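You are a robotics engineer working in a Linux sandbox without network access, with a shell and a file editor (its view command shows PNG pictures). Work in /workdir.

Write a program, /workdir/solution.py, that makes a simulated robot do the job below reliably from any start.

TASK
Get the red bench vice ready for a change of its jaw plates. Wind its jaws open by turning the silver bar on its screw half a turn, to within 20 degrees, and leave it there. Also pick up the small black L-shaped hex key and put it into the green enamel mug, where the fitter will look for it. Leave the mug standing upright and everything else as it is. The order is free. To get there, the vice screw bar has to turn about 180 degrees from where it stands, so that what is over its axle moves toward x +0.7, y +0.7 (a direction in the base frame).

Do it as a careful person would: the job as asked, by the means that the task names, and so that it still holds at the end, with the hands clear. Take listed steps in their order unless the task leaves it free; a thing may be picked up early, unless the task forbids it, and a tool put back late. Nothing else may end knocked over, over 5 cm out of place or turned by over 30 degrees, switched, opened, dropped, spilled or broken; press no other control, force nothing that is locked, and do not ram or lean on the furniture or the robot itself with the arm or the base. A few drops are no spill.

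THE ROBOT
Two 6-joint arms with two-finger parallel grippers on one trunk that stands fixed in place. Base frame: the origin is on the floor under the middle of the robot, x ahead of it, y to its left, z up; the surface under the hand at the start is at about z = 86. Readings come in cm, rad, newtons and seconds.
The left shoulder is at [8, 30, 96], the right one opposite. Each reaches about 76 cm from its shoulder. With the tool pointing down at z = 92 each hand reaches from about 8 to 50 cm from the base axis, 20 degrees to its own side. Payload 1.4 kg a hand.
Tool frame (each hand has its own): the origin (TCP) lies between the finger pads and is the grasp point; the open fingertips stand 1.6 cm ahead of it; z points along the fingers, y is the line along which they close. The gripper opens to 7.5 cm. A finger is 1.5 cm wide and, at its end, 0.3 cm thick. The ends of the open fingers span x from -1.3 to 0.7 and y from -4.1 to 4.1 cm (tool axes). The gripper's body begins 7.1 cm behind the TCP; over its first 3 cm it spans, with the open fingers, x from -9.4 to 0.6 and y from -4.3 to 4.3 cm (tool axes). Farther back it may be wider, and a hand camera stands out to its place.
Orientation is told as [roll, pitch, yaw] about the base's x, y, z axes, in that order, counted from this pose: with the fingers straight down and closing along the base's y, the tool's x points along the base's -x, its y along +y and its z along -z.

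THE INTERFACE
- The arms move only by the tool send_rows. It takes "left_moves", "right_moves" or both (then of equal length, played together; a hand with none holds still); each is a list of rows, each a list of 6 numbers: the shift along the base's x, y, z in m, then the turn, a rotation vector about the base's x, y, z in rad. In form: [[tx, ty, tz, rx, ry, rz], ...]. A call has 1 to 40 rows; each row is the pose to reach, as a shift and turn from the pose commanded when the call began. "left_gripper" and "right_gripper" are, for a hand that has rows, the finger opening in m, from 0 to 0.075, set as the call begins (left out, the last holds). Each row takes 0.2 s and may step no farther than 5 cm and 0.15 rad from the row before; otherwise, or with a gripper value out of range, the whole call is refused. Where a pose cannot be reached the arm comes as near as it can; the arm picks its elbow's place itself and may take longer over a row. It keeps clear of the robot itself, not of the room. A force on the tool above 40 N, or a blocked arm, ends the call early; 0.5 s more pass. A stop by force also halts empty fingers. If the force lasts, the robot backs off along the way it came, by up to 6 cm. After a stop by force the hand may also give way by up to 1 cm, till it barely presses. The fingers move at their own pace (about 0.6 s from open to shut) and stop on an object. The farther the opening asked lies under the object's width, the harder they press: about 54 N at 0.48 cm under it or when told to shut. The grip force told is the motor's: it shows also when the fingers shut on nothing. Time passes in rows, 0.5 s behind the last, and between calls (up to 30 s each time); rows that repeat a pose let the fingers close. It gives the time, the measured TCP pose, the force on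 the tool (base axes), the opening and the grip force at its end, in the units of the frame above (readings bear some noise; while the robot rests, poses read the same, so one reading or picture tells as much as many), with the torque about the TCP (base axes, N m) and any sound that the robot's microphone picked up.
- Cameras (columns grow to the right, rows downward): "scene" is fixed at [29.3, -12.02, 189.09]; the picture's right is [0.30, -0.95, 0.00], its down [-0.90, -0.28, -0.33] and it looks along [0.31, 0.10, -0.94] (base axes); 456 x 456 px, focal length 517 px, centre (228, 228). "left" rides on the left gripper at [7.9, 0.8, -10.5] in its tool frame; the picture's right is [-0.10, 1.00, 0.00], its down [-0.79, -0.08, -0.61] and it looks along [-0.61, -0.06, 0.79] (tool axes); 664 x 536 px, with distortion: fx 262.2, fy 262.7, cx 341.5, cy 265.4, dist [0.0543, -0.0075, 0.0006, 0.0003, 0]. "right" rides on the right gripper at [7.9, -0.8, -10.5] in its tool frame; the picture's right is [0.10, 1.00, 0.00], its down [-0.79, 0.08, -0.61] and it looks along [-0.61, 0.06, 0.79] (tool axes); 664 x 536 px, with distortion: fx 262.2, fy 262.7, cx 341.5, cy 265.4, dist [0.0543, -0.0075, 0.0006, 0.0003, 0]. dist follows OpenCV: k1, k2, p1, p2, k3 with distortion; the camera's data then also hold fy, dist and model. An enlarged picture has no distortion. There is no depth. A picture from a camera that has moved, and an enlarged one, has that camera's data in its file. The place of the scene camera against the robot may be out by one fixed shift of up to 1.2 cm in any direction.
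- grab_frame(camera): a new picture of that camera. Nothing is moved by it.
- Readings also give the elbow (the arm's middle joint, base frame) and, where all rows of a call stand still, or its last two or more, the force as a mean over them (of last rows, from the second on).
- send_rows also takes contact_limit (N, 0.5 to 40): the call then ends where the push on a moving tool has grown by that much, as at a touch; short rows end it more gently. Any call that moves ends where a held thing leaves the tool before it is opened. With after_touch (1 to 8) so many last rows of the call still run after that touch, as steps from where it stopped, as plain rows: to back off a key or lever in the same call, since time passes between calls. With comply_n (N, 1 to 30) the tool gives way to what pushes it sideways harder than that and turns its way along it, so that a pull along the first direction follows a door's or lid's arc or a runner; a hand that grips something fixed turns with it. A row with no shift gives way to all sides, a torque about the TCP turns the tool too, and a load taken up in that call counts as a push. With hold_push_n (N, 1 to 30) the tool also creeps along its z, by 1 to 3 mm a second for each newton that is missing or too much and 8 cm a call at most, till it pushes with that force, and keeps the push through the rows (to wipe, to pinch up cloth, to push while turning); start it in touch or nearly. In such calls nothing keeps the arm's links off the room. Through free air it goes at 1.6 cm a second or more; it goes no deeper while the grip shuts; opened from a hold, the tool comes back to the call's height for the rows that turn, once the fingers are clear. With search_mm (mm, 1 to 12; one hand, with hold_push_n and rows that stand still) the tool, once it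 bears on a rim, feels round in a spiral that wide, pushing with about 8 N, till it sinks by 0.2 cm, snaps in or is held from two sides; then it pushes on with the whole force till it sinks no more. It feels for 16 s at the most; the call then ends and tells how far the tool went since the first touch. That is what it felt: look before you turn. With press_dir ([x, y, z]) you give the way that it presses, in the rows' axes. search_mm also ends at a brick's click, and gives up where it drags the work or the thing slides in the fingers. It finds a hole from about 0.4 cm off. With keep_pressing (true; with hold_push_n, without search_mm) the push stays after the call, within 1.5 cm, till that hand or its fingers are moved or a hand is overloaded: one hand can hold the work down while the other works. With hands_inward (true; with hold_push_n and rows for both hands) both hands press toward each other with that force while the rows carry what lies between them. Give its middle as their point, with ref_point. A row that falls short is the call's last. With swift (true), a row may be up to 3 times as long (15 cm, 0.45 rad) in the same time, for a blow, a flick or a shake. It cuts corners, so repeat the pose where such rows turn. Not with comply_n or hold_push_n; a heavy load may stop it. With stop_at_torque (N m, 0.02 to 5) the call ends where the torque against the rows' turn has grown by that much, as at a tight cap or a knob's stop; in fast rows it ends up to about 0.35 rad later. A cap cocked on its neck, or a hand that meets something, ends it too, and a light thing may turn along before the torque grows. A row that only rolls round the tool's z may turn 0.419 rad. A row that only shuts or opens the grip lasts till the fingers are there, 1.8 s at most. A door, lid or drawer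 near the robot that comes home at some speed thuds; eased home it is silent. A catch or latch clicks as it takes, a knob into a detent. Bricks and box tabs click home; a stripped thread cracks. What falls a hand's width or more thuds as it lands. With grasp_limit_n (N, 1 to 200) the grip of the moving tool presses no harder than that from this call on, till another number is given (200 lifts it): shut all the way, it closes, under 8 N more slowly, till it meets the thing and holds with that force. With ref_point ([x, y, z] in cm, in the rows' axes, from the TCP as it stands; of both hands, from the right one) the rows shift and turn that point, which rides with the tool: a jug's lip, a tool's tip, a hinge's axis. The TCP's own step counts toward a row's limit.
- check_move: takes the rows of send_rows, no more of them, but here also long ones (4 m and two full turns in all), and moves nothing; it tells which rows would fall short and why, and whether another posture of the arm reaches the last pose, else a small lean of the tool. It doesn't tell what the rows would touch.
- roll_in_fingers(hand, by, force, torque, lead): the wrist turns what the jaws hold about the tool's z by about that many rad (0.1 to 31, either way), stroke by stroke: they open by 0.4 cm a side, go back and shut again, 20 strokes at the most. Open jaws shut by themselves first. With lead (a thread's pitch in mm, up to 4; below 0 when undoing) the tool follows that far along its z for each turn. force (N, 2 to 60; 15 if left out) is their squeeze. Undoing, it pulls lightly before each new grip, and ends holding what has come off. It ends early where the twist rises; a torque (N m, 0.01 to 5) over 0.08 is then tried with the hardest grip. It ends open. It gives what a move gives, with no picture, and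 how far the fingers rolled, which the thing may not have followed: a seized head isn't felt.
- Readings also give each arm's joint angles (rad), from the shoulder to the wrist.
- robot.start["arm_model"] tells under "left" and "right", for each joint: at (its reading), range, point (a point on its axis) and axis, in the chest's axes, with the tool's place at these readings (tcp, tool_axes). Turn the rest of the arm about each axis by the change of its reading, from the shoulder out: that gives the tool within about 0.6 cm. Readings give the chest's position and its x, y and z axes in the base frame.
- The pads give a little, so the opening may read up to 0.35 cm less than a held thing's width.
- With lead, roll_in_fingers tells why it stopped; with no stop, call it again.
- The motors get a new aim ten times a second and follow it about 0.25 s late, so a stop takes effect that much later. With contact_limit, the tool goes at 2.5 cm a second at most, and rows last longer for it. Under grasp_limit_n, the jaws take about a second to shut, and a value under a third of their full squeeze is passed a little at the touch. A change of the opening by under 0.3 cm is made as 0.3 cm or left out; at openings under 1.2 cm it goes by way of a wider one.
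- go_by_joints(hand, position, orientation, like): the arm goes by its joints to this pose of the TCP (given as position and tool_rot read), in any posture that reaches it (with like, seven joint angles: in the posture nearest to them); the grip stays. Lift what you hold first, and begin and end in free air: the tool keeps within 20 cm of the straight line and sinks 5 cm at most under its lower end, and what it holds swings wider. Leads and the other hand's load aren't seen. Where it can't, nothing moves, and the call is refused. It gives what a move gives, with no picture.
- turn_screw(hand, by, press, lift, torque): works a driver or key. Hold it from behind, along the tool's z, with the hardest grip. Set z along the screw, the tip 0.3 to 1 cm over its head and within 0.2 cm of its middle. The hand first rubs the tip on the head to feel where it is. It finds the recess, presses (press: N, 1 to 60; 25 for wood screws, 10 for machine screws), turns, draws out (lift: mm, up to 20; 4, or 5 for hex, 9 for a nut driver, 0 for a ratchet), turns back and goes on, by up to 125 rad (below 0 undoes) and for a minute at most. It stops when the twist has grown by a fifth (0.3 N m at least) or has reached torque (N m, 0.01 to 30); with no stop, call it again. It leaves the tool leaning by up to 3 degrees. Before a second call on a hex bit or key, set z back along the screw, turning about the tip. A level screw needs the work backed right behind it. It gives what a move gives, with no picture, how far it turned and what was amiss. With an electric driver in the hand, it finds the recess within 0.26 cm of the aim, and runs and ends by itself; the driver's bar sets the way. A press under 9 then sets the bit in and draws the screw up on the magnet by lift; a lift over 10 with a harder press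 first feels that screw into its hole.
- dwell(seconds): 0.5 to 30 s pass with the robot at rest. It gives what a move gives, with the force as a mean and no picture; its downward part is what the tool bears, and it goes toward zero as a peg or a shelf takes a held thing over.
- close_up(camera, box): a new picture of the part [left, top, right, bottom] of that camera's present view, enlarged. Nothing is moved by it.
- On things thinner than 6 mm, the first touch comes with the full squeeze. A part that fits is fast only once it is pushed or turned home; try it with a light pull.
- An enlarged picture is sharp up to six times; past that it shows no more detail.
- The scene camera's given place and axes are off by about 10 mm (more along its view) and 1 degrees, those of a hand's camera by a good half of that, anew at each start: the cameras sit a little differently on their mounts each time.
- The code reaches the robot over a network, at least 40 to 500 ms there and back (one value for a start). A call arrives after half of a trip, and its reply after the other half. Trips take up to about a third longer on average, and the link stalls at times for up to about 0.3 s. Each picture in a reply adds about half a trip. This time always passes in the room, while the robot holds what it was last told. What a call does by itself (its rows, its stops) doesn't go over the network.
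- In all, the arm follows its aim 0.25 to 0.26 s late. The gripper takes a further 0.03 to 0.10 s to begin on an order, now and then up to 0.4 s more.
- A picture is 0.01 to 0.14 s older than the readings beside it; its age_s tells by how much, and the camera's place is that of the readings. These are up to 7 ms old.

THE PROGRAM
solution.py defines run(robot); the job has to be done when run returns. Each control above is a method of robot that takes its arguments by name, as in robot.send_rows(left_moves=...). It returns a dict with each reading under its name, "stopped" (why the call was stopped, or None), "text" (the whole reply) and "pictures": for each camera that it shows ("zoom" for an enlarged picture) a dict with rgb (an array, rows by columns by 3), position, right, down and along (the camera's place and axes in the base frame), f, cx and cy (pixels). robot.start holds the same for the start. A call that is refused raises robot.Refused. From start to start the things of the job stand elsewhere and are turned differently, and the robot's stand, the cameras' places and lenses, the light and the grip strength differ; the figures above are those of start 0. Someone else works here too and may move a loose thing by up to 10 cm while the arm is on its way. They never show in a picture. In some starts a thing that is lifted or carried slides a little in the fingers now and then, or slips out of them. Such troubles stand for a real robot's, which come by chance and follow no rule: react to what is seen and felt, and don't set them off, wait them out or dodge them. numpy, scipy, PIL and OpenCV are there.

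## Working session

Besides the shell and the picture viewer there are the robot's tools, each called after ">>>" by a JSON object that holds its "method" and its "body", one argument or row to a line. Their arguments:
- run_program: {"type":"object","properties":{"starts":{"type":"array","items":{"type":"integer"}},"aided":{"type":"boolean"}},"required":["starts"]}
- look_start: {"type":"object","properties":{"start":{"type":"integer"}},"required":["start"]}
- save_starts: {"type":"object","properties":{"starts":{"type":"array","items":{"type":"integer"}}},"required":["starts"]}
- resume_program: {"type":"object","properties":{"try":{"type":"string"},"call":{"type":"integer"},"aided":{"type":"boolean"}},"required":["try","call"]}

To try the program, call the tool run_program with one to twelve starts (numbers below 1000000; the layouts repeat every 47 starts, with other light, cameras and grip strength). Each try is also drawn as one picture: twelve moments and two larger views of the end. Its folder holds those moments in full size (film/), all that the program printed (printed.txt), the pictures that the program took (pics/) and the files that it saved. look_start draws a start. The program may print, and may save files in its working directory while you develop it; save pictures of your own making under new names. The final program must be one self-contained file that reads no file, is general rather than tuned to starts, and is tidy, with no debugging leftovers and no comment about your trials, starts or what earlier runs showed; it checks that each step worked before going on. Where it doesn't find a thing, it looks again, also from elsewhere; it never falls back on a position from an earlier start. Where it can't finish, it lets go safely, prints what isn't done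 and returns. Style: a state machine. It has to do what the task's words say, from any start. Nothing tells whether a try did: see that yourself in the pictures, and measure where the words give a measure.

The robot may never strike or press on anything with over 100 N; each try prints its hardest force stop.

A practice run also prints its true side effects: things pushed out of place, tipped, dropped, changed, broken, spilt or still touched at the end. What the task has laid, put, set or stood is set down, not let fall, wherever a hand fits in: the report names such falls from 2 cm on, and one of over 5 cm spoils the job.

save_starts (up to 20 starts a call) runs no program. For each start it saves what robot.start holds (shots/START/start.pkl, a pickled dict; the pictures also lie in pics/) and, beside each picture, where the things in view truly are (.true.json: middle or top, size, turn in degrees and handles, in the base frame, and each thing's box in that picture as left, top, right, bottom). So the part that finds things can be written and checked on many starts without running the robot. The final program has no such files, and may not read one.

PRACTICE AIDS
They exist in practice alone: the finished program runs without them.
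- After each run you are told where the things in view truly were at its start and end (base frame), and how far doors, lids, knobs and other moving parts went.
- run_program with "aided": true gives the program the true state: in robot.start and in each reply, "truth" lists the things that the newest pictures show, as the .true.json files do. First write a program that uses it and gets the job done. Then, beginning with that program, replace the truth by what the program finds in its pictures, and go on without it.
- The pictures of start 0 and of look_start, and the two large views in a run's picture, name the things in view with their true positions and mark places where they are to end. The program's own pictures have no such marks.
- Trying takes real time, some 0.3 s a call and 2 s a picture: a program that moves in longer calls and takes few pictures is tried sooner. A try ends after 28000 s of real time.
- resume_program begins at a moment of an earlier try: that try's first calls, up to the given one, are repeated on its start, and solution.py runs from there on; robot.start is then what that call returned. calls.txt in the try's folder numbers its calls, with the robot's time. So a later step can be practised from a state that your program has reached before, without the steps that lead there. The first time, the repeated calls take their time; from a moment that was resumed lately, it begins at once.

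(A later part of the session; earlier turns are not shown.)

```bash
cd /workdir && cat src/a_head.py src/b_kin.py
```

```text
"""Winds the bench vice open by half a turn and puts the hex key into the enamel mug.

Lengths are in cm and angles in rad, in the robot's base frame unless a name says otherwise.
"""
from dataclasses import dataclass, field, replace
from enum import Enum, auto
from itertools import product, takewhile

import cv2
import numpy as np
from scipy import ndimage
from scipy.optimize import linprog
from scipy.spatial.transform import Rotation

rad = np.radians
UP = np.array([0.0, 0.0, 1.0])
HANDS = ("left", "right")


class Trouble(Exception):
    """A step did not work out."""


def unit(v):
    return v / np.linalg.norm(v, axis=-1, keepdims=True)


def turn(axis, angle):
    """Rotation matrices about the x (0), y (1) or z (2) axis."""
    angle = np.asarray(angle, float)
    i, j = (axis + 1) % 3, (axis + 2) % 3
    R = np.zeros(angle.shape + (3, 3))
    R[..., axis, axis] = 1
    R[..., i, i] = R[..., j, j] = np.cos(angle)
    R[..., j, i] = np.sin(angle)
    R[..., i, j] = -np.sin(angle)
    return R


def spin(vector):
    return Rotation.from_rotvec(vector).as_matrix()


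def spin_of(R):
    return Rotation.from_matrix(R).as_rotvec()


def wrap(angle, period=2 * np.pi):
    return (angle + period / 2) % period - period / 2


def grid(*axes):
    """All combinations of the given values, as one flat array for each axis."""
    return [a.ravel() for a in np.meshgrid(*axes, indexing="ij")]


@dataclass
class Pose:
    """A place and an orientation, or a stack of them."""
    p: np.ndarray
    R: np.ndarray

    def __matmul__(self, other):
        return Pose(self.p + (self.R @ other.p[..., None])[..., 0], self.R @ other.R)

    def __getitem__(self, index):
        return Pose(self.p[index], self.R[index])

    def inverse(self):
        R = np.swapaxes(self.R, -1, -2)
        return Pose(-(R @ self.p[..., None])[..., 0], R)

    def apply(self, points):
        return self.p[..., None, :] + points @ np.swapaxes(self.R, -1, -2)

    def local(self, points):
        return (points - self.p) @ self.R

    def shifted(self, by):
        return Pose(self.p + by, self.R)

    @property
    def yaw(self):
        return np.arctan2(self.R[1, 0], self.R[0, 0])


ORIGIN = Pose(np.zeros(3), np.eye(3))


def angle_between(first, second):
    return np.linalg.norm(spin_of(first.R @ second.R.T))


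# ------------------------------------------------------------------ the arms

ARM_AXIS = {"left": np.array([6.0, 30.0, 96.0]), "right": np.array([6.0, -30.0, 96.0])}
SHOULDER, UPPER_ARM, FOREARM, WRIST = 2.0, 26.4, (-6.0, 24.5), 7.4
WRIST_TO_TCP = np.array([4.4, 0.0, 16.62])
JOINT_LOW = np.array([-2.58, -1.536, 0.035, -1.536, -1.536, -2.059])
JOINT_HIGH = np.array([2.58, 2.059, 3.054, 1.536, 1.536, 2.059])
PARKED = np.array([0.0, -0.2, 1.92, 1.36, 0.0, 0.0])
LOOKING_AHEAD = np.array([0.0, -0.2, 1.55, 0.0, 0.0, 0.0])
FRICTION_LAG = rad([0.25, 0.7, 0.42, 0.28, 0.33, 0.24])
FRICTION_MOMENT = 3.4       # N m about the shoulder; more than this means that the hand bears on something
TIP_Z, TIP_HALF, TIP_THICK, FINGER_SLANT = 1.6, 0.6, 0.3, 0.87
CAMERA_PLACE = np.array([7.9, 0.0, -10.5])


def other_hand(hand):
    return HANDS[1 - HANDS.index(hand)]


def forward(hand, q):
    """The tool's pose and the shoulder, elbow and two wrist joints for the angles q."""
    R0 = turn(2, q[..., 0])
    R1 = R0 @ turn(1, q[..., 1])
    R2 = R1 @ turn(1, q[..., 2])
    R3 = R2 @ turn(1, q[..., 3])
    R = R3 @ turn(0, q[..., 4]) @ turn(2, q[..., 5])
    shoulder = ARM_AXIS[hand] + SHOULDER * R0[..., 0]
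    elbow = shoulder + UPPER_ARM * R1[..., 2]
    pitch = elbow + FOREARM[0] * R2[..., 0] + FOREARM[1] * R2[..., 2]
    wrist = pitch + WRIST * R3[..., 2]
    return Pose(wrist + R @ WRIST_TO_TCP, R), (shoulder, elbow, pitch, wrist)


def inverse(hand, tool):
    """Joint angles for the tool's pose, and how far they stay from the limits (below 0: out of reach)."""
    wrist = tool.p - tool.R @ WRIST_TO_TCP - ARM_AXIS[hand]
    base = np.arctan2(wrist[..., 1], wrist[..., 0])
    M = turn(2, -base) @ tool.R
    pitch = np.arctan2(M[..., 0, 2], M[..., 2, 2]) % (2 * np.pi)
    out = np.hypot(wrist[..., 0], wrist[..., 1]) - SHOULDER - WRIST * np.sin(pitch)
    up = wrist[..., 2] - WRIST * np.cos(pitch)
    fore, span = np.hypot(*FOREARM), np.hypot(out, up)
    bend = np.arccos(np.clip((span ** 2 - UPPER_ARM ** 2 - fore ** 2) / (2 * UPPER_ARM * fore), -1, 1))
    shoulder = np.arctan2(out, up) - np.arctan2(fore * np.sin(bend), UPPER_ARM + fore * np.cos(bend))
    elbow = bend - np.arctan2(*FOREARM)
    q = np.stack([base, shoulder, elbow, pitch - shoulder - elbow, -np.arcsin(np.clip(M[..., 1, 2], -1, 1)),
                  np.arctan2(M[..., 1, 0], M[..., 1, 1])], -1)
    slack = np.minimum(q - JOINT_LOW, JOINT_HIGH - q).min(-1)
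    return q, np.minimum(slack, (UPPER_ARM + fore - span) / 8)


def postures_within(hand, low, high, seed=0):
    """Some thousands of postures, clear of the joints' limits, that have the tool within a box; and the tool's poses."""
    q = np.random.default_rng(seed).uniform(JOINT_LOW + 0.15, JOINT_HIGH - 0.15, (400000, 6))
    tool = forward(hand, q)[0]
    within = ((tool.p > low) & (tool.p < high)).all(1) & (inverse(hand, tool)[1] > 0.14)
    return q[within], tool[within]


def finger_balls(opening):
    """Balls (x, y, z, radius) in the tool frame that fill the ends of the fingers."""
    profile = [(0.45, 1.45, 0.15), (-0.5, 1.45, 0.15), (0.45, 0.7, 0.2), (-1.1, 0.7, 0.2),
               (0.35, -0.3, 0.3), (-1.9, -0.3, 0.3), (0.25, -1.4, 0.4), (-2.7, -1.4, 0.4),
               (0.1, -2.8, 0.6), (-3.8, -2.8, 0.6)]
    return np.array([(x, side * (opening / 2 + r), z, r) for side in (-1, 1) for x, z, r in profile])


def hand_balls(hand, opening):
    """Balls that fill the rest of the hand, with its camera."""
    balls = [(x, side * (opening / 2 + 1.1), -5.9, 1.2) for side in (-1, 1) for x in (-0.4, -4.4, -8.8)]
    balls += [(x, side * 2.9, -8.6, 1.7) for side in (-1, 1) for x in (-0.9, -4.4, -7.9)]
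    balls += [(-4.4, 0, -12, 3.4), (-4.4, 0, -16.6, 4.2), (2.5, 0, -13, 0.9), (5.5, 0, -13, 0.9)]
    return np.array(balls + [(9.2, 0.9 if hand == "left" else -0.9, -12.3, 1.8)])


def arm_balls(hand, q, opening, fingers=True):
    """Centres and radii of balls that fill the arm at the joint angles q."""
    tool, (_, elbow, pitch, wrist) = forward(hand, q)
    balls = hand_balls(hand, opening)
    if fingers:
        balls = np.vstack([balls, finger_balls(opening)])
    links = np.stack([(pitch + wrist) / 2, pitch, 0.7 * pitch + 0.3 * elbow, 0.4 * pitch + 0.6 * elbow], -2)
    return np.concatenate([tool.apply(balls[:, :3]), links], -2), np.r_[balls[:, 3], 4.5, 4.5, 4.0, 4.0]


def split(start, goal, shift, angle):
    """Poses along the straight way to the goal, in steps of at most the given shift and angle."""
    rotation = spin_of(goal.R @ start.R.T)
    steps = int(max(np.linalg.norm(goal.p - start.p) / shift, np.linalg.norm(rotation) / angle)) + 1
    return [Pose(start.p + (goal.p - start.p) * t, spin(rotation * t) @ start.R)
            for t in np.arange(1, steps + 1) / steps]


def nearest_joints(hand, tool):
    """Joint angles that bring the fingertips to their place, with the tool turned as the wrist allows."""
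    tip = tool.p + TIP_Z * tool.R[:, 2]
    for _ in range(4):
        q = np.clip(inverse(hand, tool)[0], JOINT_LOW + 0.02, JOINT_HIGH - 0.02)
        R = forward(hand, q)[0].R
        tool = Pose(tip - TIP_Z * R[:, 2], R)
    return q


class Arm:
    """One arm: what it was told, what it reads, where its tool truly is, and its moves.

    Each joint trails its command by its friction, so fine moves add that lag to the command.
    """

    def __init__(self, robot, hand):
        self.robot, self.hand = robot, hand
        self.note(robot.start)
        self.told = self.read
        self.side = np.zeros(6)                         # the way in which each joint last moved
        self.shift, self.twist = np.zeros(3), np.eye(3)  # from the tool as it is read to the true one
        self.sighted = (None, self.read)                # what the camera last found, and from where
        self.pressing = False                           # whether the command lies beyond something touched

    def note(self, reply):
        R = Rotation.from_euler("xyz", reply[self.hand + "_tool_rot"]).as_matrix() @ np.diag([-1.0, 1.0, -1.0])
        self.read = Pose(np.array(reply[self.hand + "_position"], float), R)
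        self.opening = reply[self.hand + "_grip_width"]
        self.force = np.array(reply[self.hand + "_force"], float)
        moment = np.cross(self.read.p - ARM_AXIS[self.hand], self.force) / 100 + reply[self.hand + "_torque"]
        self.bearing = np.linalg.norm(moment) > FRICTION_MOMENT

    @property
    def q(self):
        return inverse(self.hand, self.read)[0]

    @property
    def pose(self):
        return Pose(self.read.p + self.shift, self.twist @ self.read.R)

    def correct(self, pose):
        """Takes note that the tool truly has this pose."""
        self.shift, self.twist = pose.p - self.read.p, pose.R @ self.read.R.T

    def joints_for(self, goal):
        return nearest_joints(self.hand, Pose(goal.p - self.shift, self.twist.T @ goal.R))

    def off(self, goal):
        """How far the fingertips are from where they are in the goal."""
        return np.linalg.norm(goal.p - self.pose.p + TIP_Z * (goal.R - self.pose.R)[:, 2])

    def send(self, poses, opening=None):
        """Commands the poses one after the other."""
        steps, last, grip = [], self.told, {}
        for pose in poses:
            steps += split(last, pose, 4.5, 0.14)
            last = pose
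        if opening is not None:
            grip[self.hand + "_gripper"] = opening / 100
        while steps:
            rows = [[*((s.p - self.told.p) / 100).tolist(), *spin_of(s.R @ self.told.R.T).tolist()] for s in steps[:40]]
            rows = list(takewhile(lambda row: max(map(abs, row)) < 1.45, rows))
            reply = self.robot.send_rows(**{self.hand + "_moves": rows}, **grip)
            self.note(reply)
            if reply["stopped"]:
                self.pressing, self.told = False, self.read
                raise Trouble("the %s arm was stopped: %s" % (self.hand, reply["stopped"]))
            self.told, steps = steps[len(rows) - 1], steps[len(rows):]

    def anchor(self):
        """In free air, counts the next move from the readings, so that no error is carried along."""
        if not (self.pressing or self.bearing):
            self.told = forward(self.hand, self.q + FRICTION_LAG * self.side)[0]

    def follow(self, goals, pressing=False):
        """Moves through nearby poses, with each joint's friction allowed for."""
        self.anchor()
        q = inverse(self.hand, self.told)[0] - FRICTION_LAG * self.side
        poses = []
        for goal in goals:
            ahead = self.joints_for(goal)
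            self.side = np.clip(self.side + (ahead - q) / rad(0.06), -1, 1)
            poses.append(forward(self.hand, ahead + FRICTION_LAG * self.side)[0])
            q = ahead
        self.send(poses + poses[-1:])
        self.pressing = pressing

    def slide(self, goal, step=1.5, pressing=False):
        """Moves the tool straight to the goal."""
        self.follow(split(self.pose, goal, step, 0.08), pressing)

    def reach(self, goal, within=0.15, step=1.5):
        """Moves the tool straight to the goal, and corrects what is left."""
        self.slide(goal, step)
        for _ in range(3):
            if within < self.off(goal) < 2.5 and not self.bearing:
                self.slide(goal)
        if self.off(goal) > within + 1.0:
            raise Trouble("the %s hand did not get to its place" % self.hand)

    def sweep(self, qs, opening=None):
        """Follows a dense path of joint angles."""
        path = forward(self.hand, qs)[0]
        length = np.maximum(np.linalg.norm(np.diff(path.p, axis=0), axis=1) / 3.0,
                            np.linalg.norm(spin_of(path.R[1:] @ np.swapaxes(path.R[:-1], 1, 2)), axis=1) / 0.11)
        along = np.r_[0, np.cumsum(length + 1e-6)]
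        marks = np.linspace(0, along[-1], int(along[-1]) + 2)[1:]
        rows = forward(self.hand, np.stack([np.interp(marks, along, column) for column in qs.T], -1))[0]
        self.anchor()
        self.send([rows[i] for i in range(len(marks))], opening)
        self.side, self.pressing = np.clip((qs[-1] - self.q) / FRICTION_LAG, -1, 1), False
        if np.linalg.norm(self.told.p - self.read.p) > 4:
            raise Trouble("the %s arm was held up on its way" % self.hand)

    def touch_down(self, goal):
        """Lowers the tool in small steps until the fingertips bear on what they are to rest on at the goal."""
        heights = []
        for depth in np.arange(-0.4, 2.5, 0.3):
            self.follow([goal.shifted(-depth * UP)], pressing=True)
            heights.append(self.read.p[2])
            if depth > 0.3 and heights[-3] - heights[-1] < 0.25:
                return self.correct(self.pose.shifted(UP * (goal.p[2] - self.pose.p[2])))
        raise Trouble("the fingers found nothing under them")

    def grip(self, opening):
        self.send([self.told] * 4, opening)
```

```bash
cd /workdir && cat src/c_world.py src/d_barplan.py
```

```text
# ------------------------------------------------------------------ the things

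BENCH_Z = 86.0
# The vice's frame: origin in the middle of the bar, x along the screw into the bench, z up.
BAR_HEIGHT, BAR_HALF, BAR_RADIUS, HUB_RADIUS = 4.6, 8.3, 0.5, 1.45
BENCH_EDGE, BENCH_ENDS = 6.1, (-55.0, 18.0)
VICE_BOXES = [((5.0, -7.2, 3.5), (10.3, 7.2, 7.4)), ((3.4, -4.0, -4.6), (11.4, 4.0, 7.4)),
              ((2.4, -4.0, -4.6), (11.4, 4.0, 5.0)), ((1.6, -4.0, -4.6), (19.3, 4.0, 2.7)),
              ((6.6, -8.6, -4.6), (19.3, 8.6, -2.6))]
MUG_OUTER, MUG_INNER, MUG_HEIGHT, MUG_FLOOR, MUG_HANDLE = 4.35, 4.0, 8.0, 0.4, 7.5
DISC_RADIUS, DISC_HEIGHT = 2.8, 1.4
# The key's frame: origin in its corner, the long leg along -x, the short leg along +y.
KEY_LONG, KEY_SHORT, KEY_RADIUS, KEY_BEND = 9.2, 3.35, 0.27, 0.8
KEY_MIDDLE = np.array([-KEY_LONG / 2, 0.0, 0.0])
ROBOT_PLATE = ((-12.0, -38.0, 0.0), (13.0, 38.0, 92.5))


def box_distance(points, low, high):
    low, high = np.array(low), np.array(high)
    d = np.abs(points - (low + high) / 2) - (high - low) / 2
    return np.linalg.norm(np.maximum(d, 0), axis=-1) + np.minimum(d.max(-1), 0)


def post_distance(points, centre, radius, top, inner=None):
    """Distance to an upright cylinder, or to a tube if its inner radius is given."""
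    r = np.linalg.norm(points[..., :2] - centre[:2], axis=-1)
    side = r - radius if inner is None else np.maximum(r - radius, inner - r)
    above = points[..., 2] - top
    return np.hypot(np.maximum(side, 0), np.maximum(above, 0)) + np.minimum(np.maximum(side, above), 0)


@dataclass
class World:
    """Where the things are believed to be."""
    vice: Pose = None
    mug: np.ndarray = None                        # the middle of its foot
    handle: float = None                          # the direction of the mug's handle
    disc: np.ndarray = None                       # the middle of the top of the disc under the key
    key: Pose = None
    clutter: list = field(default_factory=list)   # the poses and half sizes of boxes round other things
    other_arm: tuple = None

    def shift(self, by):
        self.vice, self.key = (pose and pose.shifted(by) for pose in (self.vice, self.key))
        self.mug, self.disc = (None if point is None else point + by for point in (self.mug, self.disc))
        self.clutter = [(pose.shifted(by), half) for pose, half in self.clutter]

    def inside_bench(self, points):
        """How far the points are from the bench's front edge and ends, below 0 if they are not over it."""
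        depth, along, _ = np.moveaxis(self.vice.local(points), -1, 0)
        return np.minimum(depth - BENCH_EDGE, np.minimum(along - BENCH_ENDS[0], BENCH_ENDS[1] - along))

    def bench_distance(self, points):
        return box_distance(self.vice.local(points), (BENCH_EDGE, -200, -90), (90, 200, -BAR_HEIGHT))

    def disc_distance(self, points):
        if self.disc is None:
            return np.full(points.shape[:-1], np.inf)
        return post_distance(points, self.disc, DISC_RADIUS, self.disc[2])

    def distance(self, points, bar=True, bench=True, disc=True):
        """Distance from the points to the nearest thing."""
        d = [box_distance(points, *ROBOT_PLATE)]
        if self.vice is None:
            d.append(points[..., 2] - BENCH_Z - BAR_HEIGHT - 7.4)
        else:
            local = self.vice.local(points)
            d += [box_distance(local, *box) for box in VICE_BOXES]
            if bar:
                d.append(np.hypot(np.maximum(np.abs(local[..., 0]) - 1.0, 0),
                                  np.maximum(np.hypot(local[..., 1], local[..., 2]) - BAR_HALF, 0)))
            if bench:
                d.append(self.bench_distance(points))
        if disc:
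            d.append(self.disc_distance(points))
        if self.mug is not None:
            top = self.mug[2] + MUG_HEIGHT
            d.append(post_distance(points, self.mug, MUG_OUTER, top, MUG_INNER))
            if self.handle is None:
                d.append(post_distance(points, self.mug, MUG_HANDLE, top - 0.8, MUG_OUTER))
            else:
                d.append(post_distance(points, self.mug + turn(2, self.handle)[:, 0] * 6.0, 1.6, top - 0.8))
        d += [box_distance(pose.local(points), -half, half) for pose, half in self.clutter]
        if self.other_arm is not None:
            d += [np.linalg.norm(points - c, axis=-1) - r - 2 for c, r in zip(*self.other_arm)]
        return np.min(d, axis=0)

    def clearance(self, hand, q, opening, fingers=True, load=None, **which):
        """The room about the arm, and about the points of a load, given in the tool's frame."""
        centres, radii = arm_balls(hand, q, opening, fingers)
        room = (self.distance(centres, **which) - radii).min(-1)
        if load is not None:
            room = np.minimum(room, self.distance(forward(hand, q)[0].apply(load), **which).min(-1) - KEY_RADIUS)
        return room


def plan_transfer(world, hand, start, goal, opening, load=None, margin=3.5):
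    """A path of joint angles between two postures, arched up at the shoulder as far as needed."""
    t = np.linspace(0, 1, 41)[:, None]
    best, best_score = None, -np.inf
    for late in (0.0, 0.2):
        blend = np.clip((t - late) / (1 - 2 * late), 0, 1)
        arch = np.minimum(np.minimum(t, 1 - t) / (late or 0.3), 1)
        for lift in (0.0, 0.08, 0.16, 0.25, 0.35, 0.5, 0.7):
            qs = start + (goal - start) * blend
            qs[:, 1:2] = np.maximum(qs[:, 1:2] - lift * arch, JOINT_LOW[1] + 0.3)
            room = world.clearance(hand, qs, opening, load=load)
            wanted = np.minimum(margin, np.minimum(room[0] + 15 * t[:, 0], room[-1] + 15 * (1 - t[:, 0])))
            score = min((room - wanted).min(), 0) - lift - late
            if score > best_score:
                best, best_score, tightest = qs, score, room.min() - min(room[0], room[-1], 1.0)
    if tightest < -0.3:
        raise Trouble("no free way for the %s arm" % hand)
    return best


def plan_view(world, screen, camera, hand, goal, points, opening, margin, load=None):
    """The tool's pose nearest to the goal in which its camera sees the points from above, past what screens them.

    The camera is a view in the tool's frame.
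    """
    out = unit((goal.p - ARM_AXIS[hand]) * (1, 1, 0))
    across = np.cross(UP, out)
    back, up, aside, angle, kind = grid([-4, 0, 2, 4, 7, 10, 14, 19], [0, 2, 4, 7, 10, 14, 19], [-8, -4, 0, 4, 8],
                                        rad(np.arange(-45, 46, 15)), [0, 1])
    shift = np.outer(-back, out) + np.outer(up, UP) + np.outer(aside, across)
    tool = Pose(goal.p + shift, spin(np.where(kind[:, None], across, goal.R[:, 1]) * angle[:, None]) @ goal.R)
    q, slack = inverse(hand, tool)
    eye = (tool @ camera.pose).p
    hidden = 1 - camera.shows(camera.project(tool.inverse().apply(points))).mean(-1)
    rise = np.arcsin(unit(eye - points.mean(0))[:, 2])
    cost = np.linalg.norm(shift, axis=1) + 14 * np.abs(angle) + 60 * hidden + 50 * np.maximum(rad(28) - rise, 0)
    ok = np.flatnonzero(slack > 0.05)
    ok = ok[np.argsort(cost[ok])[:1200]]
    room = world.clearance(hand, q[ok], opening, load=load)
    cost = cost[ok] + 12 * np.maximum(margin - room, 0)
    if screen is not None:
        rays = points + (eye[ok, None] - points) * np.array([0.1, 0.2, 0.35, 0.5, 0.7])[:, None, None, None]
        cost += 60 * (screen.distance(rays, bar=False, bench=False, disc=False).min(0) < 0).mean(-1)
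    if len(ok) == 0 or room[cost.argmin()] < margin / 2:
        raise Trouble("the %s hand has no place to look from" % hand)
    return tool[ok[cost.argmin()]]


# ------------------------------------------------------------------ planning for the bar

PUSH_RADIUS, PUSH_DEPTH, PUSH_GAP, STAND_OFF = 6.2, 1.7, 1.8, -4.0


def bar_direction(angle):
    """Where an arm of the bar points in the vice's frame: 0 is right as seen from the front, opening counts up."""
    angle = np.asarray(angle, float)
    return np.stack([0 * angle, -np.cos(angle), np.sin(angle)], -1)


def pushing_poses(vice, R, angles, gap=0.0, depth=PUSH_DEPTH):
    """Tool poses in which the straight edge of the shut fingers trails an arm of the bar by the gap.

    The fingertips reach through the plane in which the bar turns by the depth.
    """
    along, ahead = bar_direction(angles) @ vice.R.T, bar_direction(np.asarray(angles) + np.pi / 2) @ vice.R.T
    normal = unit(np.cross(R[:, 2], along))
    offset = (BAR_RADIUS + 0.55 * np.abs(normal @ R[:, 1])) / np.abs((normal * ahead).sum(-1)) + gap
    edge = vice.p + PUSH_RADIUS * along - offset[..., None] * ahead
    p = edge - R @ np.array([TIP_HALF, 0, TIP_Z - depth / (R[:, 2] @ vice.R[:, 0])])
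    return Pose(p, np.broadcast_to(R, p.shape + (3,)))


@dataclass
class Stroke:
    """One push on an arm of the bar, with the tool's orientation kept."""
    hand: str
    R: np.ndarray
    first: float
    last: float
    cost: float

    def unlike(self, other):
        """How much the arm's posture at the start differs from that of another stroke."""
        swing = np.linalg.norm(bar_direction(self.first) - bar_direction(other.first))
        return np.linalg.norm(spin_of(self.R @ other.R.T)) + 0.3 * swing + 2 * (self.hand != other.hand)


def strokes_between(world, first, last):
    """The reachable ways to push an arm of the bar from one angle to another."""
    angles = np.linspace(first, last + rad(8), 8)
    lead = world.vice.R @ bar_direction((first + last) / 2 + np.pi / 2)
    for yaw, pitch in zip(*grid(rad(np.arange(-40, 41, 10)), rad(np.arange(0, 41, 10)))):
        z = (turn(2, world.vice.yaw + yaw) @ turn(1, pitch))[:, 0]
        y = unit(np.cross(z, lead))
        R = np.stack([np.cross(y, z), y, z], -1)
        for hand in HANDS:
            q, slack = inverse(hand, pushing_poses(world.vice, R, angles))
            q_out, slack_out = inverse(hand, pushing_poses(world.vice, R, angles[[0, -2]], PUSH_GAP, STAND_OFF))
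            slack = min(slack.min(), slack_out.min())
            if slack < 0.03:
                continue
            centres, radii = arm_balls(hand, q, 0.0, fingers=False)
            off_bar = np.linalg.norm(np.cross(world.vice.local(centres), bar_direction(angles)[:, None]), axis=-1)
            room = min((off_bar - radii).min() - HUB_RADIUS,
                       world.clearance(hand, np.vstack([q, q_out]), 0.0, bar=False).min() + 1.5)
            if room > 1.0:
                folded = max(q_out[:, 2].max() - 2.4, 0)
                cost = abs(yaw) + abs(pitch - rad(15)) + 3 * max(0.3 - slack, 0) + folded + 0.3 * max(2 - room, 0)
                yield Stroke(hand, R, first, last, cost)


def plan_stroke(world, angle, target, like):
    """The best next push toward the target, like another one if that does about as well."""
    rest = target - angle
    for length in (rest if rest < rad(115) else rad(75), min(rest, rad(45))):
        strokes = [stroke for first in (angle, angle + np.pi) for stroke in strokes_between(world, first, first + length)]
        if strokes:
            return min(strokes, key=lambda stroke: stroke.cost + (0.0 if like is None else 0.25 * stroke.unlike(like)))
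    raise Trouble("the bar is out of reach")
```

```bash
cd /workdir && cat src/e_keyplan.py
```

```text
# ------------------------------------------------------------------ planning for the key

KEY_POINTS = np.array([(-x, 0, 0) for x in np.linspace(KEY_LONG, 0.6, 7)]
                      + [(0, y, 0) for y in np.linspace(0.6, KEY_SHORT, 3)])
# Where the key may be gripped: the point, the leg's direction there, and what that costs.
GRIPS = [((-7.9, 0, 0), (1, 0, 0), 0.1), ((-6.5, 0, 0), (1, 0, 0), 0.0), ((-4.6, 0, 0), (1, 0, 0), 0.0),
         ((-3.2, 0, 0), (1, 0, 0), 0.3), ((-1.9, 0, 0), (1, 0, 0), 0.8), ((0, 2.1, 0), (0, -1, 0), 1.5)]
GRIP_OPENING, RELEASE_OPENING, FULL_BITE, MUG_REACH = 2.2, 1.6, 0.8, 85.0
# How far askew, in degrees, and how wide open the fingers may come: as a rule, and if nothing else will do.
USUAL_WAYS = [(0, GRIP_OPENING), (8, GRIP_OPENING), (-8, GRIP_OPENING), (0, 1.5)]
LAST_WAYS = [(skew, opening) for skew in (16, -16, 26, -26) for opening in (3.0, 2.2)]
HAND_OVER_COST, GIVER_RETREAT, TAKER_APPROACH, TAKING_OPENING, TAKING_BITE = 4.0, 4.0, 6.0, 3.0, 1.6


@dataclass
class Grasp:
    hand: str
    tool: Pose
    away: np.ndarray    # the way from which the fingers come
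    opening: float
    held: Pose          # the key in the tool's frame, once the fingers have shut
    bite: float         # how far the fingertips reach past the key's axis
    cost: float


def pinch_of(held):
    """The gripped point of the held key in the tool's frame, with x along that leg and y across the fingers."""
    x, y, _ = held.local(np.array([0.0, 0.0, 0.6]))
    point, leg = ((x, 0, 0), held.R[:, 0]) if abs(held.R[1, 0]) < 0.2 and abs(y) < -x else ((0, y, 0), held.R[:, 1])
    leg = unit(leg * (1, 0, 1))
    return Pose(held.p + held.R @ point, np.stack([leg, (0, 1, 0), np.cross(leg, (0, 1, 0))], -1))


def tip_corners(opening):
    return np.array([(x, side * (opening / 2 + y), TIP_Z - back) for side in (-1, 1)
                     for back, y in ((0, 0), (0, TIP_THICK), (1, 0.4), (2, 0.5), (3.2, 0.95), (4.5, 1.45))
                     for x in (TIP_HALF, -TIP_HALF - FINGER_SLANT * back)])


def lies_flat(key):
    return key.apply(KEY_POINTS)[:, 2].max() < BENCH_Z + 2 * KEY_RADIUS


def tips_about(key, grip, tilts, leans):
    """Tool poses with the fingertips on both sides of a leg, tilted about it and leaning along it.

    Also returns the way in which each of them has to go on to bite.
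    """
    point, leg = key.p + key.R @ grip[0], key.R @ grip[1]
    tilt, lean, side = grid(rad(tilts), rad(leans), [-1, 1])
    level = unit(np.cross(UP, leg))
    y = np.outer(np.cos(tilt), level) + np.outer(np.sin(tilt), np.cross(leg, level))
    down = np.cross(y, leg)
    z = np.cos(lean)[:, None] * down + np.outer(np.sin(lean), leg)
    y = y * side[:, None]
    return Pose(point - TIP_Z * z - down * (TIP_HALF * np.abs(np.sin(lean)))[:, None], np.stack([np.cross(y, z), y, z], -1)), down


def grasps_at(world, key, grip, opening, hand):
    """The reachable ways to take the lying key at one of its grips."""
    tips, down = tips_about(key, grip, [0] if lies_flat(key) else np.arange(-60, 61, 10), np.arange(-67.5, 68, 7.5))
    away = 3 * UP - 2 * tips.R[:, :, 2]
    slack = np.minimum(inverse(hand, tips.shifted(0.5 * down))[1], inverse(hand, tips.shifted(away))[1])
    tips, down, away, slack = (values[slack > 0.05] for values in (tips, down, away, slack))
    if len(slack) == 0:
        return []
    depths, corners = np.arange(0.05, FULL_BITE + 0.01, 0.05), np.vstack([tip_corners(opening), tip_corners(0.5)])
    points = tips.shifted(down * depths[:, None, None]).apply(corners)
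    free = np.minimum(world.bench_distance(points), world.disc_distance(points)).min(-1) > -0.01
    bite = 0.05 * np.cumprod(free, axis=0).sum(0)
    tool, fingers = tips.shifted(down * bite[:, None]), finger_balls(opening)
    room = np.minimum((world.distance(tool.apply(fingers[:, :3]), bench=False, disc=False) - fingers[:, 3]).min(-1) + 0.7,
                      world.clearance(hand, inverse(hand, tool)[0], opening, fingers=False))
    tilt, lean = np.abs(np.arcsin(tool.R[:, 2, 1])), np.abs(np.arcsin(tool.R[:, :, 2] @ key.R @ grip[1]))
    eye = tool.apply(CAMERA_PLACE[None])[:, 0, 2] - key.p[2]
    cost = (grip[2] + 2 * tilt + 0.5 * lean + 2 * (FULL_BITE - bite) + 5 * np.maximum(0.2 - slack, 0)
            + 0.7 * np.maximum(2.5 - room, 0) + 0.2 * np.clip(2 - eye, 0, 5))
    return [Grasp(hand, tool[i], away[i], opening, tool[i].inverse() @ key, bite[i], cost[i])
            for i in np.flatnonzero((room > 1.0) & (bite > 0.17))]


def grasps_of(world, hands, ways):
    """The ways to take the key, the surest first. Fingers that close askew swing it round into line."""
    grasps = []
    for grip, (skew, opening), hand in product(GRIPS, ways, hands):
        point = world.key.p + world.key.R @ grip[0]
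        key = Pose(point, turn(2, rad(skew))) @ world.key.shifted(-point)
        cost = grip[2] + 0.1 * abs(skew) + 2 * max(GRIP_OPENING - opening, 0)
        if skew == 0 or world.distance(key.apply(KEY_POINTS) + 0.5 * UP).min() > 0.4:
            grasps += grasps_at(world, key, (*grip[:2], cost), opening, hand)
    return sorted(grasps, key=lambda grasp: grasp.cost)


@dataclass
class Placing:
    tool: Pose
    lift: float     # how far the key's lowest point stays over the mug's floor
    cost: float

    @property
    def above(self):
        """The tool's pose in which the key hangs clear over the rim."""
        return self.tool.shifted(UP * (MUG_HEIGHT + 1.5 - self.lift))


def plan_placing(world, hand, held):
    """How the held key is set deepest and safest into the mug, if at all."""
    toward = world.mug - ARM_AXIS[hand]
    if np.linalg.norm(toward[:2]) > MUG_REACH:
        return None
    pitch, swing, roll = grid(rad(np.arange(80, 181, 5)), rad(np.arange(-45, 46, 15)), rad(np.arange(-110, 111, 10)))
    R = turn(2, np.arctan2(toward[1], toward[0])) @ turn(1, pitch) @ turn(0, swing) @ turn(2, roll)
    R = R[np.abs((R @ held.R[:, 0])[:, 2]) > np.cos(rad(55))]
    points = held.apply(KEY_POINTS) @ np.swapaxes(R, 1, 2)
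    height = points[..., 2] - points[..., 2].min(1, keepdims=True)
    best = None
    for lift in np.arange(0.4, 4.0, 0.5):
        if best is not None and best.cost < lift:
            break
        inside = (height + lift + MUG_FLOOR + KEY_RADIUS < MUG_HEIGHT + 0.5)[..., None]
        middle = (np.where(inside, points, np.inf).min(1) + np.where(inside, points, -np.inf).max(1)) / 2
        play = MUG_INNER - KEY_RADIUS - (np.linalg.norm((points - middle[:, None])[..., :2], axis=-1) * inside[..., 0]).max(1)
        middle[:, 2] = points[..., 2].min(1) - lift - MUG_FLOOR - KEY_RADIUS
        tool = Pose(world.mug - middle, R)
        q, slack = inverse(hand, tool)
        slack = np.minimum(slack, inverse(hand, Placing(tool, lift, 0.0).above)[1])
        ok = np.flatnonzero((slack > 0.04) & (play > 0.6))
        room = np.minimum(world.clearance(hand, q[ok], RELEASE_OPENING, fingers=False) - 0.7,
                          world.clearance(hand, q[ok], RELEASE_OPENING))
        cost = (lift + 1.5 * np.maximum(2.0 - play[ok], 0) + 5 * np.maximum(0.15 - slack[ok], 0)
                + 2 * np.maximum(1.2 - room, 0))[room > 0.2]
        if len(cost) and (best is None or cost.min() < best.cost):
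            best = Placing(tool[ok[room > 0.2][cost.argmin()]], lift, cost.min())
    return best


def room_between(first, second):
    """The least distance between two sets of balls, each given as centres and radii."""
    return (np.linalg.norm(first[0][..., :, None, :] - second[0][..., None, :, :], axis=-1)
            - first[1][:, None] - second[1]).min((-1, -2))


def takings(giver, held):
    """The ways for the other hand to grip the held key clear of the giver's hand, in the giver's tool frame."""
    hand, grasps = other_hand(giver), []
    theirs = np.vstack([hand_balls(giver, 0.5), finger_balls(0.5), finger_balls(GRIP_OPENING)])
    mine = np.vstack([hand_balls(hand, TAKING_OPENING), finger_balls(TAKING_OPENING), finger_balls(0.5)])
    for grip in GRIPS:
        tips, down = tips_about(ORIGIN, grip, np.arange(0, 360, 30), np.arange(-45, 46, 15))
        tool = held @ tips.shifted(TAKING_BITE * down)
        other_leg = held.apply(KEY_POINTS[-2:] if grip[1][0] else KEY_POINTS[:-4])
        room = np.minimum(room_between((tool.apply(mine[:, :3]), mine[:, 3]), (theirs[:, :3], theirs[:, 3])),
                          room_between((tool.apply(mine[:, :3]), mine[:, 3]), (other_leg, np.zeros(1))) + 0.5)
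        tool, room = tool[room > 1.2], room[room > 1.2]
        away = -TAKER_APPROACH * tool.R[:, :, 2]
        parted = room_between((tool.shifted(away + GIVER_RETREAT * UP).apply(mine[:, :3]), mine[:, 3]), (theirs[:, :3], theirs[:, 3]))
        cost = (0.5 * np.abs(tool.R[:, :, 2] @ held.R @ grip[1]) + 0.7 * np.maximum(3.0 - room, 0)
                + 0.5 * np.abs(tool.R[:, 2, 2] + 0.5))
        grasps += [Grasp(hand, tool[i], away[i], TAKING_OPENING, tool[i].inverse() @ held, TAKING_BITE, cost[i])
                   for i in np.flatnonzero(parted > 4)]
    return sorted(grasps, key=lambda grasp: grasp.cost)


class Routes:
    """What it costs to get the key from a grasp into the mug, with up to so many hand-overs."""

    def __init__(self, world):
        self.world, self.known = world, {}

    def cost(self, grasp, passes):
        kind = (grasp.hand, passes, *np.round(grasp.held.local(pinch_of(grasp.held).p)), *np.round(grasp.held.R[:, 0], 1))
            if passes == 0:
                placing = plan_placing(self.world, grasp.hand, grasp.held)
                self.known[kind] = np.inf if placing is None else placing.cost
            else:
                onward = self.best(takings(grasp.hand, grasp.held), passes - 1)[1]
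                self.known[kind] = min(self.cost(grasp, 0), HAND_OVER_COST + onward)
        return self.known[kind]

    def best(self, grasps, passes):
        """Of grasps that are sorted by their own cost, the one that costs least in all, and that cost."""
        best, least = None, np.inf
        for grasp in takewhile(lambda grasp: grasp.cost < least, grasps):
            if grasp.cost + self.cost(grasp, passes) < least:
                best, least = grasp, grasp.cost + self.cost(grasp, passes)
        return best, least


def plan_pick(world, hands, ways):
    """The grasp from which the key gets into the mug best, if there is any."""
    routes, grasps = Routes(world), grasps_of(world, hands, ways)
    for passes in range(4):
        best, cost = routes.best(grasps, passes)
        if cost < (passes + 2) * HAND_OVER_COST:
            break
    return best


@dataclass
class Drag:
    """The shut fingertips bear on the key and pull it over the bench."""
    hand: str
    path: Pose      # the tool's poses
    cost: float
    away = 3 * UP
    opening = 0.0

    @property
    def tool(self):
        return self.path[0]


def room_to_drag(world, hand, q):
    """How much more room there is about the arm than a drag needs."""
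    return np.min([world.clearance(hand, q, 0.0, fingers=False) - 0.8, world.clearance(hand, q, 0.0, bench=False) - 0.7,
                   world.clearance(hand, q, 0.0, fingers=False, bench=False, disc=False) - 1.6], 0)


def presses_on(world, hand):
    """Tool poses that slant over a leg of the key and rest on it, the level way each one points, and its cost."""
    corners = tip_corners(0.0)
    corners = corners[corners[:, 2] == TIP_Z]
    for spot, leg in (((-7.3, 0, 0), 0), ((-4.3, 0, 0), 0), ((-1.5, 0, 0), 0), ((0, 2.0, 0), 1)):
        point = world.key.p + world.key.R @ spot
        if point[2] > BENCH_Z + 0.9:
            continue
        toward = point - ARM_AXIS[hand]
        heading, pitch, roll = grid(np.arctan2(toward[1], toward[0]) + rad(np.arange(-45, 46, 15)),
                                    rad(np.arange(105, 136, 5)), rad([0, 60, -60, 90, -90]))
        R, ahead = turn(2, heading) @ turn(1, pitch) @ turn(2, roll), turn(2, heading)[..., 0]
        tips = corners @ np.swapaxes(R, 1, 2)
        weight = np.exp(-10 * tips[..., 2:])
        tool = Pose(point + 0.4 * ahead - (tips * weight).sum(1) / weight.sum(1), R)
        q, slack = inverse(hand, tool)
        slack = np.minimum(slack, inverse(hand, tool.shifted(3 * UP))[1])
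        room, along = room_to_drag(world, hand, q), np.abs(ahead @ world.key.R[:, leg])
        cost = along + 0.5 * np.cos(roll) + 0.5 * leg + 5 * np.maximum(0.15 - slack, 0) + 0.5 * np.maximum(1.2 - room, 0)
        ok = np.flatnonzero((slack > 0.03) & (room > 0) & (along < 0.7))
        for angle in np.unique(heading[ok]):
            i = min(ok[heading[ok] == angle], key=lambda i: cost[i])
            yield tool[i], ahead[i], cost[i]


def plan_drag(world, hands):
    """The best pull toward a place where the key can be gripped, if there is any."""
    presses = sorted(((hand, *press) for hand in hands for press in presses_on(world, hand)), key=lambda press: press[3])
    middle, t = world.key.p + world.key.R @ KEY_MIDDLE, np.linspace(0, 1, 9)
    best = None
    for length, heading, angle in product((3.0, 5.5, 8.0), rad(np.arange(0, 360, 20)), rad([0, 20, -20, 40, -40])):
        motion = Pose(middle + np.outer(length * t, turn(2, heading)[:, 0]), turn(2, angle * t)) @ ORIGIN.shifted(-middle)
        points = (motion @ world.key).apply(KEY_POINTS) + 0.5 * UP
        room = np.minimum(world.distance(points + 0.5 * UP).min(1) - 0.3, world.inside_bench(points).min(1) - 2)
        if (room < np.minimum(0.85, room[0] - 0.1 + t)).any():
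            continue
        for hand, tool, ahead, cost in presses:
            path = motion @ tool
            back = unit(np.diff(path.apply(TIP_Z * UP[None])[:, 0], axis=0)[0]) @ -ahead
            q, slack = inverse(hand, path)
            spare = room_to_drag(world, hand, q).min() if back > 0.5 and slack.min() > 0.03 else 0.0
            if spare > 0:
                after = replace(world, key=motion[-1] @ world.key)
                grasps = grasps_of(after, HANDS, USUAL_WAYS[:1])
                far = min(np.linalg.norm((motion[-1].apply(middle[None])[0] - axis)[:2]) for axis in ARM_AXIS.values())
                cost += 0.05 * length + abs(angle) + 2 * (1 - back) + max(1 - spare, 0)
                cost += grasps[0].cost + 2 / np.sqrt(len(grasps)) if grasps else 0.3 * far
                if best is None or cost < best.cost:
                    best = Drag(hand, path, cost)
                break
    return best


def plan_for_key(world, hands, may_drag):
    """A usual grasp on the key, else a pull on it, else a grasp askew."""
    return (plan_pick(world, hands, USUAL_WAYS) or (may_drag and plan_drag(world, hands))
            or plan_pick(world, hands, LAST_WAYS))


def plan_hand_over(world, giver, held, attempt=0):
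    """Where the giver's tool holds out the key, low over the bench if it can; how the other hand takes it; the cost."""
    q, offers = postures_within(giver, (28, -24, 93), (68, 24, 111), attempt)
    room = np.minimum(world.clearance(giver, q, GRIP_OPENING, load=held.apply(KEY_POINTS)),
                      20 * inverse(giver, offers.shifted(-GIVER_RETREAT * offers.R[:, :, 2]))[1])
    price = (0.08 * (offers.p[:, 2] - 93) + 0.15 * np.clip(7 - world.inside_bench(offers.p), 0, 10)
             + 0.5 * np.maximum(4 - room, 0))
    q, offers, price = (values[room > 2.5] for values in (q, offers, price))
    routes, grasps, best, least = Routes(world), takings(giver, held), None, np.inf
    for passes in range(3):
        for grasp in sorted(grasps, key=lambda grasp: grasp.cost + routes.cost(grasp, passes)):
            onward = HAND_OVER_COST + grasp.cost + routes.cost(grasp, passes)
            if onward >= least:
                break
            tool = offers @ grasp.tool
            q_taker, slack = inverse(grasp.hand, tool)
            farther = tool.shifted(2 * unit(tool.p - ARM_AXIS[grasp.hand]))
            slack = np.min([slack] + [inverse(grasp.hand, pose)[1] for pose in (farther, offers @ grasp.tool.shifted(grasp.away))], 0)
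            ok = np.flatnonzero(slack > 0.14)
            centres, radii = arm_balls(grasp.hand, q_taker[ok], TAKING_OPENING)
            room = np.minimum(world.clearance(grasp.hand, q_taker[ok], TAKING_OPENING),
                              room_between((centres[:, -4:], radii[-4:]), arm_balls(giver, q[ok], GRIP_OPENING)) - 2)
            cost = np.where(room > 2.5, onward + price[ok] + 0.5 * np.maximum(4 - room, 0) + 3 * np.maximum(0.3 - slack[ok], 0), np.inf)
            if len(ok) and cost.min() < least:
                best, least = (offers[ok[cost.argmin()]], grasp), cost.min()
        if best is not None:
            return (*best, least)
    return None, None, np.inf


def plan_laying(world, hand, held):
    """The tool's pose in which the held key lies on a free part of the bench, as flat as may be."""
    _, tool = postures_within(hand, (20, -70, BENCH_Z), (85, 70, BENCH_Z + 12))
    height = tool.apply(np.vstack([held.apply(KEY_POINTS), tip_corners(GRIP_OPENING)]))[..., 2]
    tool = tool.shifted(np.outer(BENCH_Z + 0.5 - height.min(1), UP))
    points = (tool @ held).apply(KEY_POINTS)
    q, slack = inverse(hand, tool)
    ok = np.flatnonzero((slack > 0.1) & (world.inside_bench(points).min(1) > 4) & (world.distance(points + 2 * UP).min(1) > 2)
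                        & (world.clearance(hand, q, GRIP_OPENING, fingers=False) > 1.5))
    if len(ok) == 0:
        raise Trouble("there is no place to lay the key down")
    return tool[ok[points[ok, :, 2].max(1).argmin()]]
```

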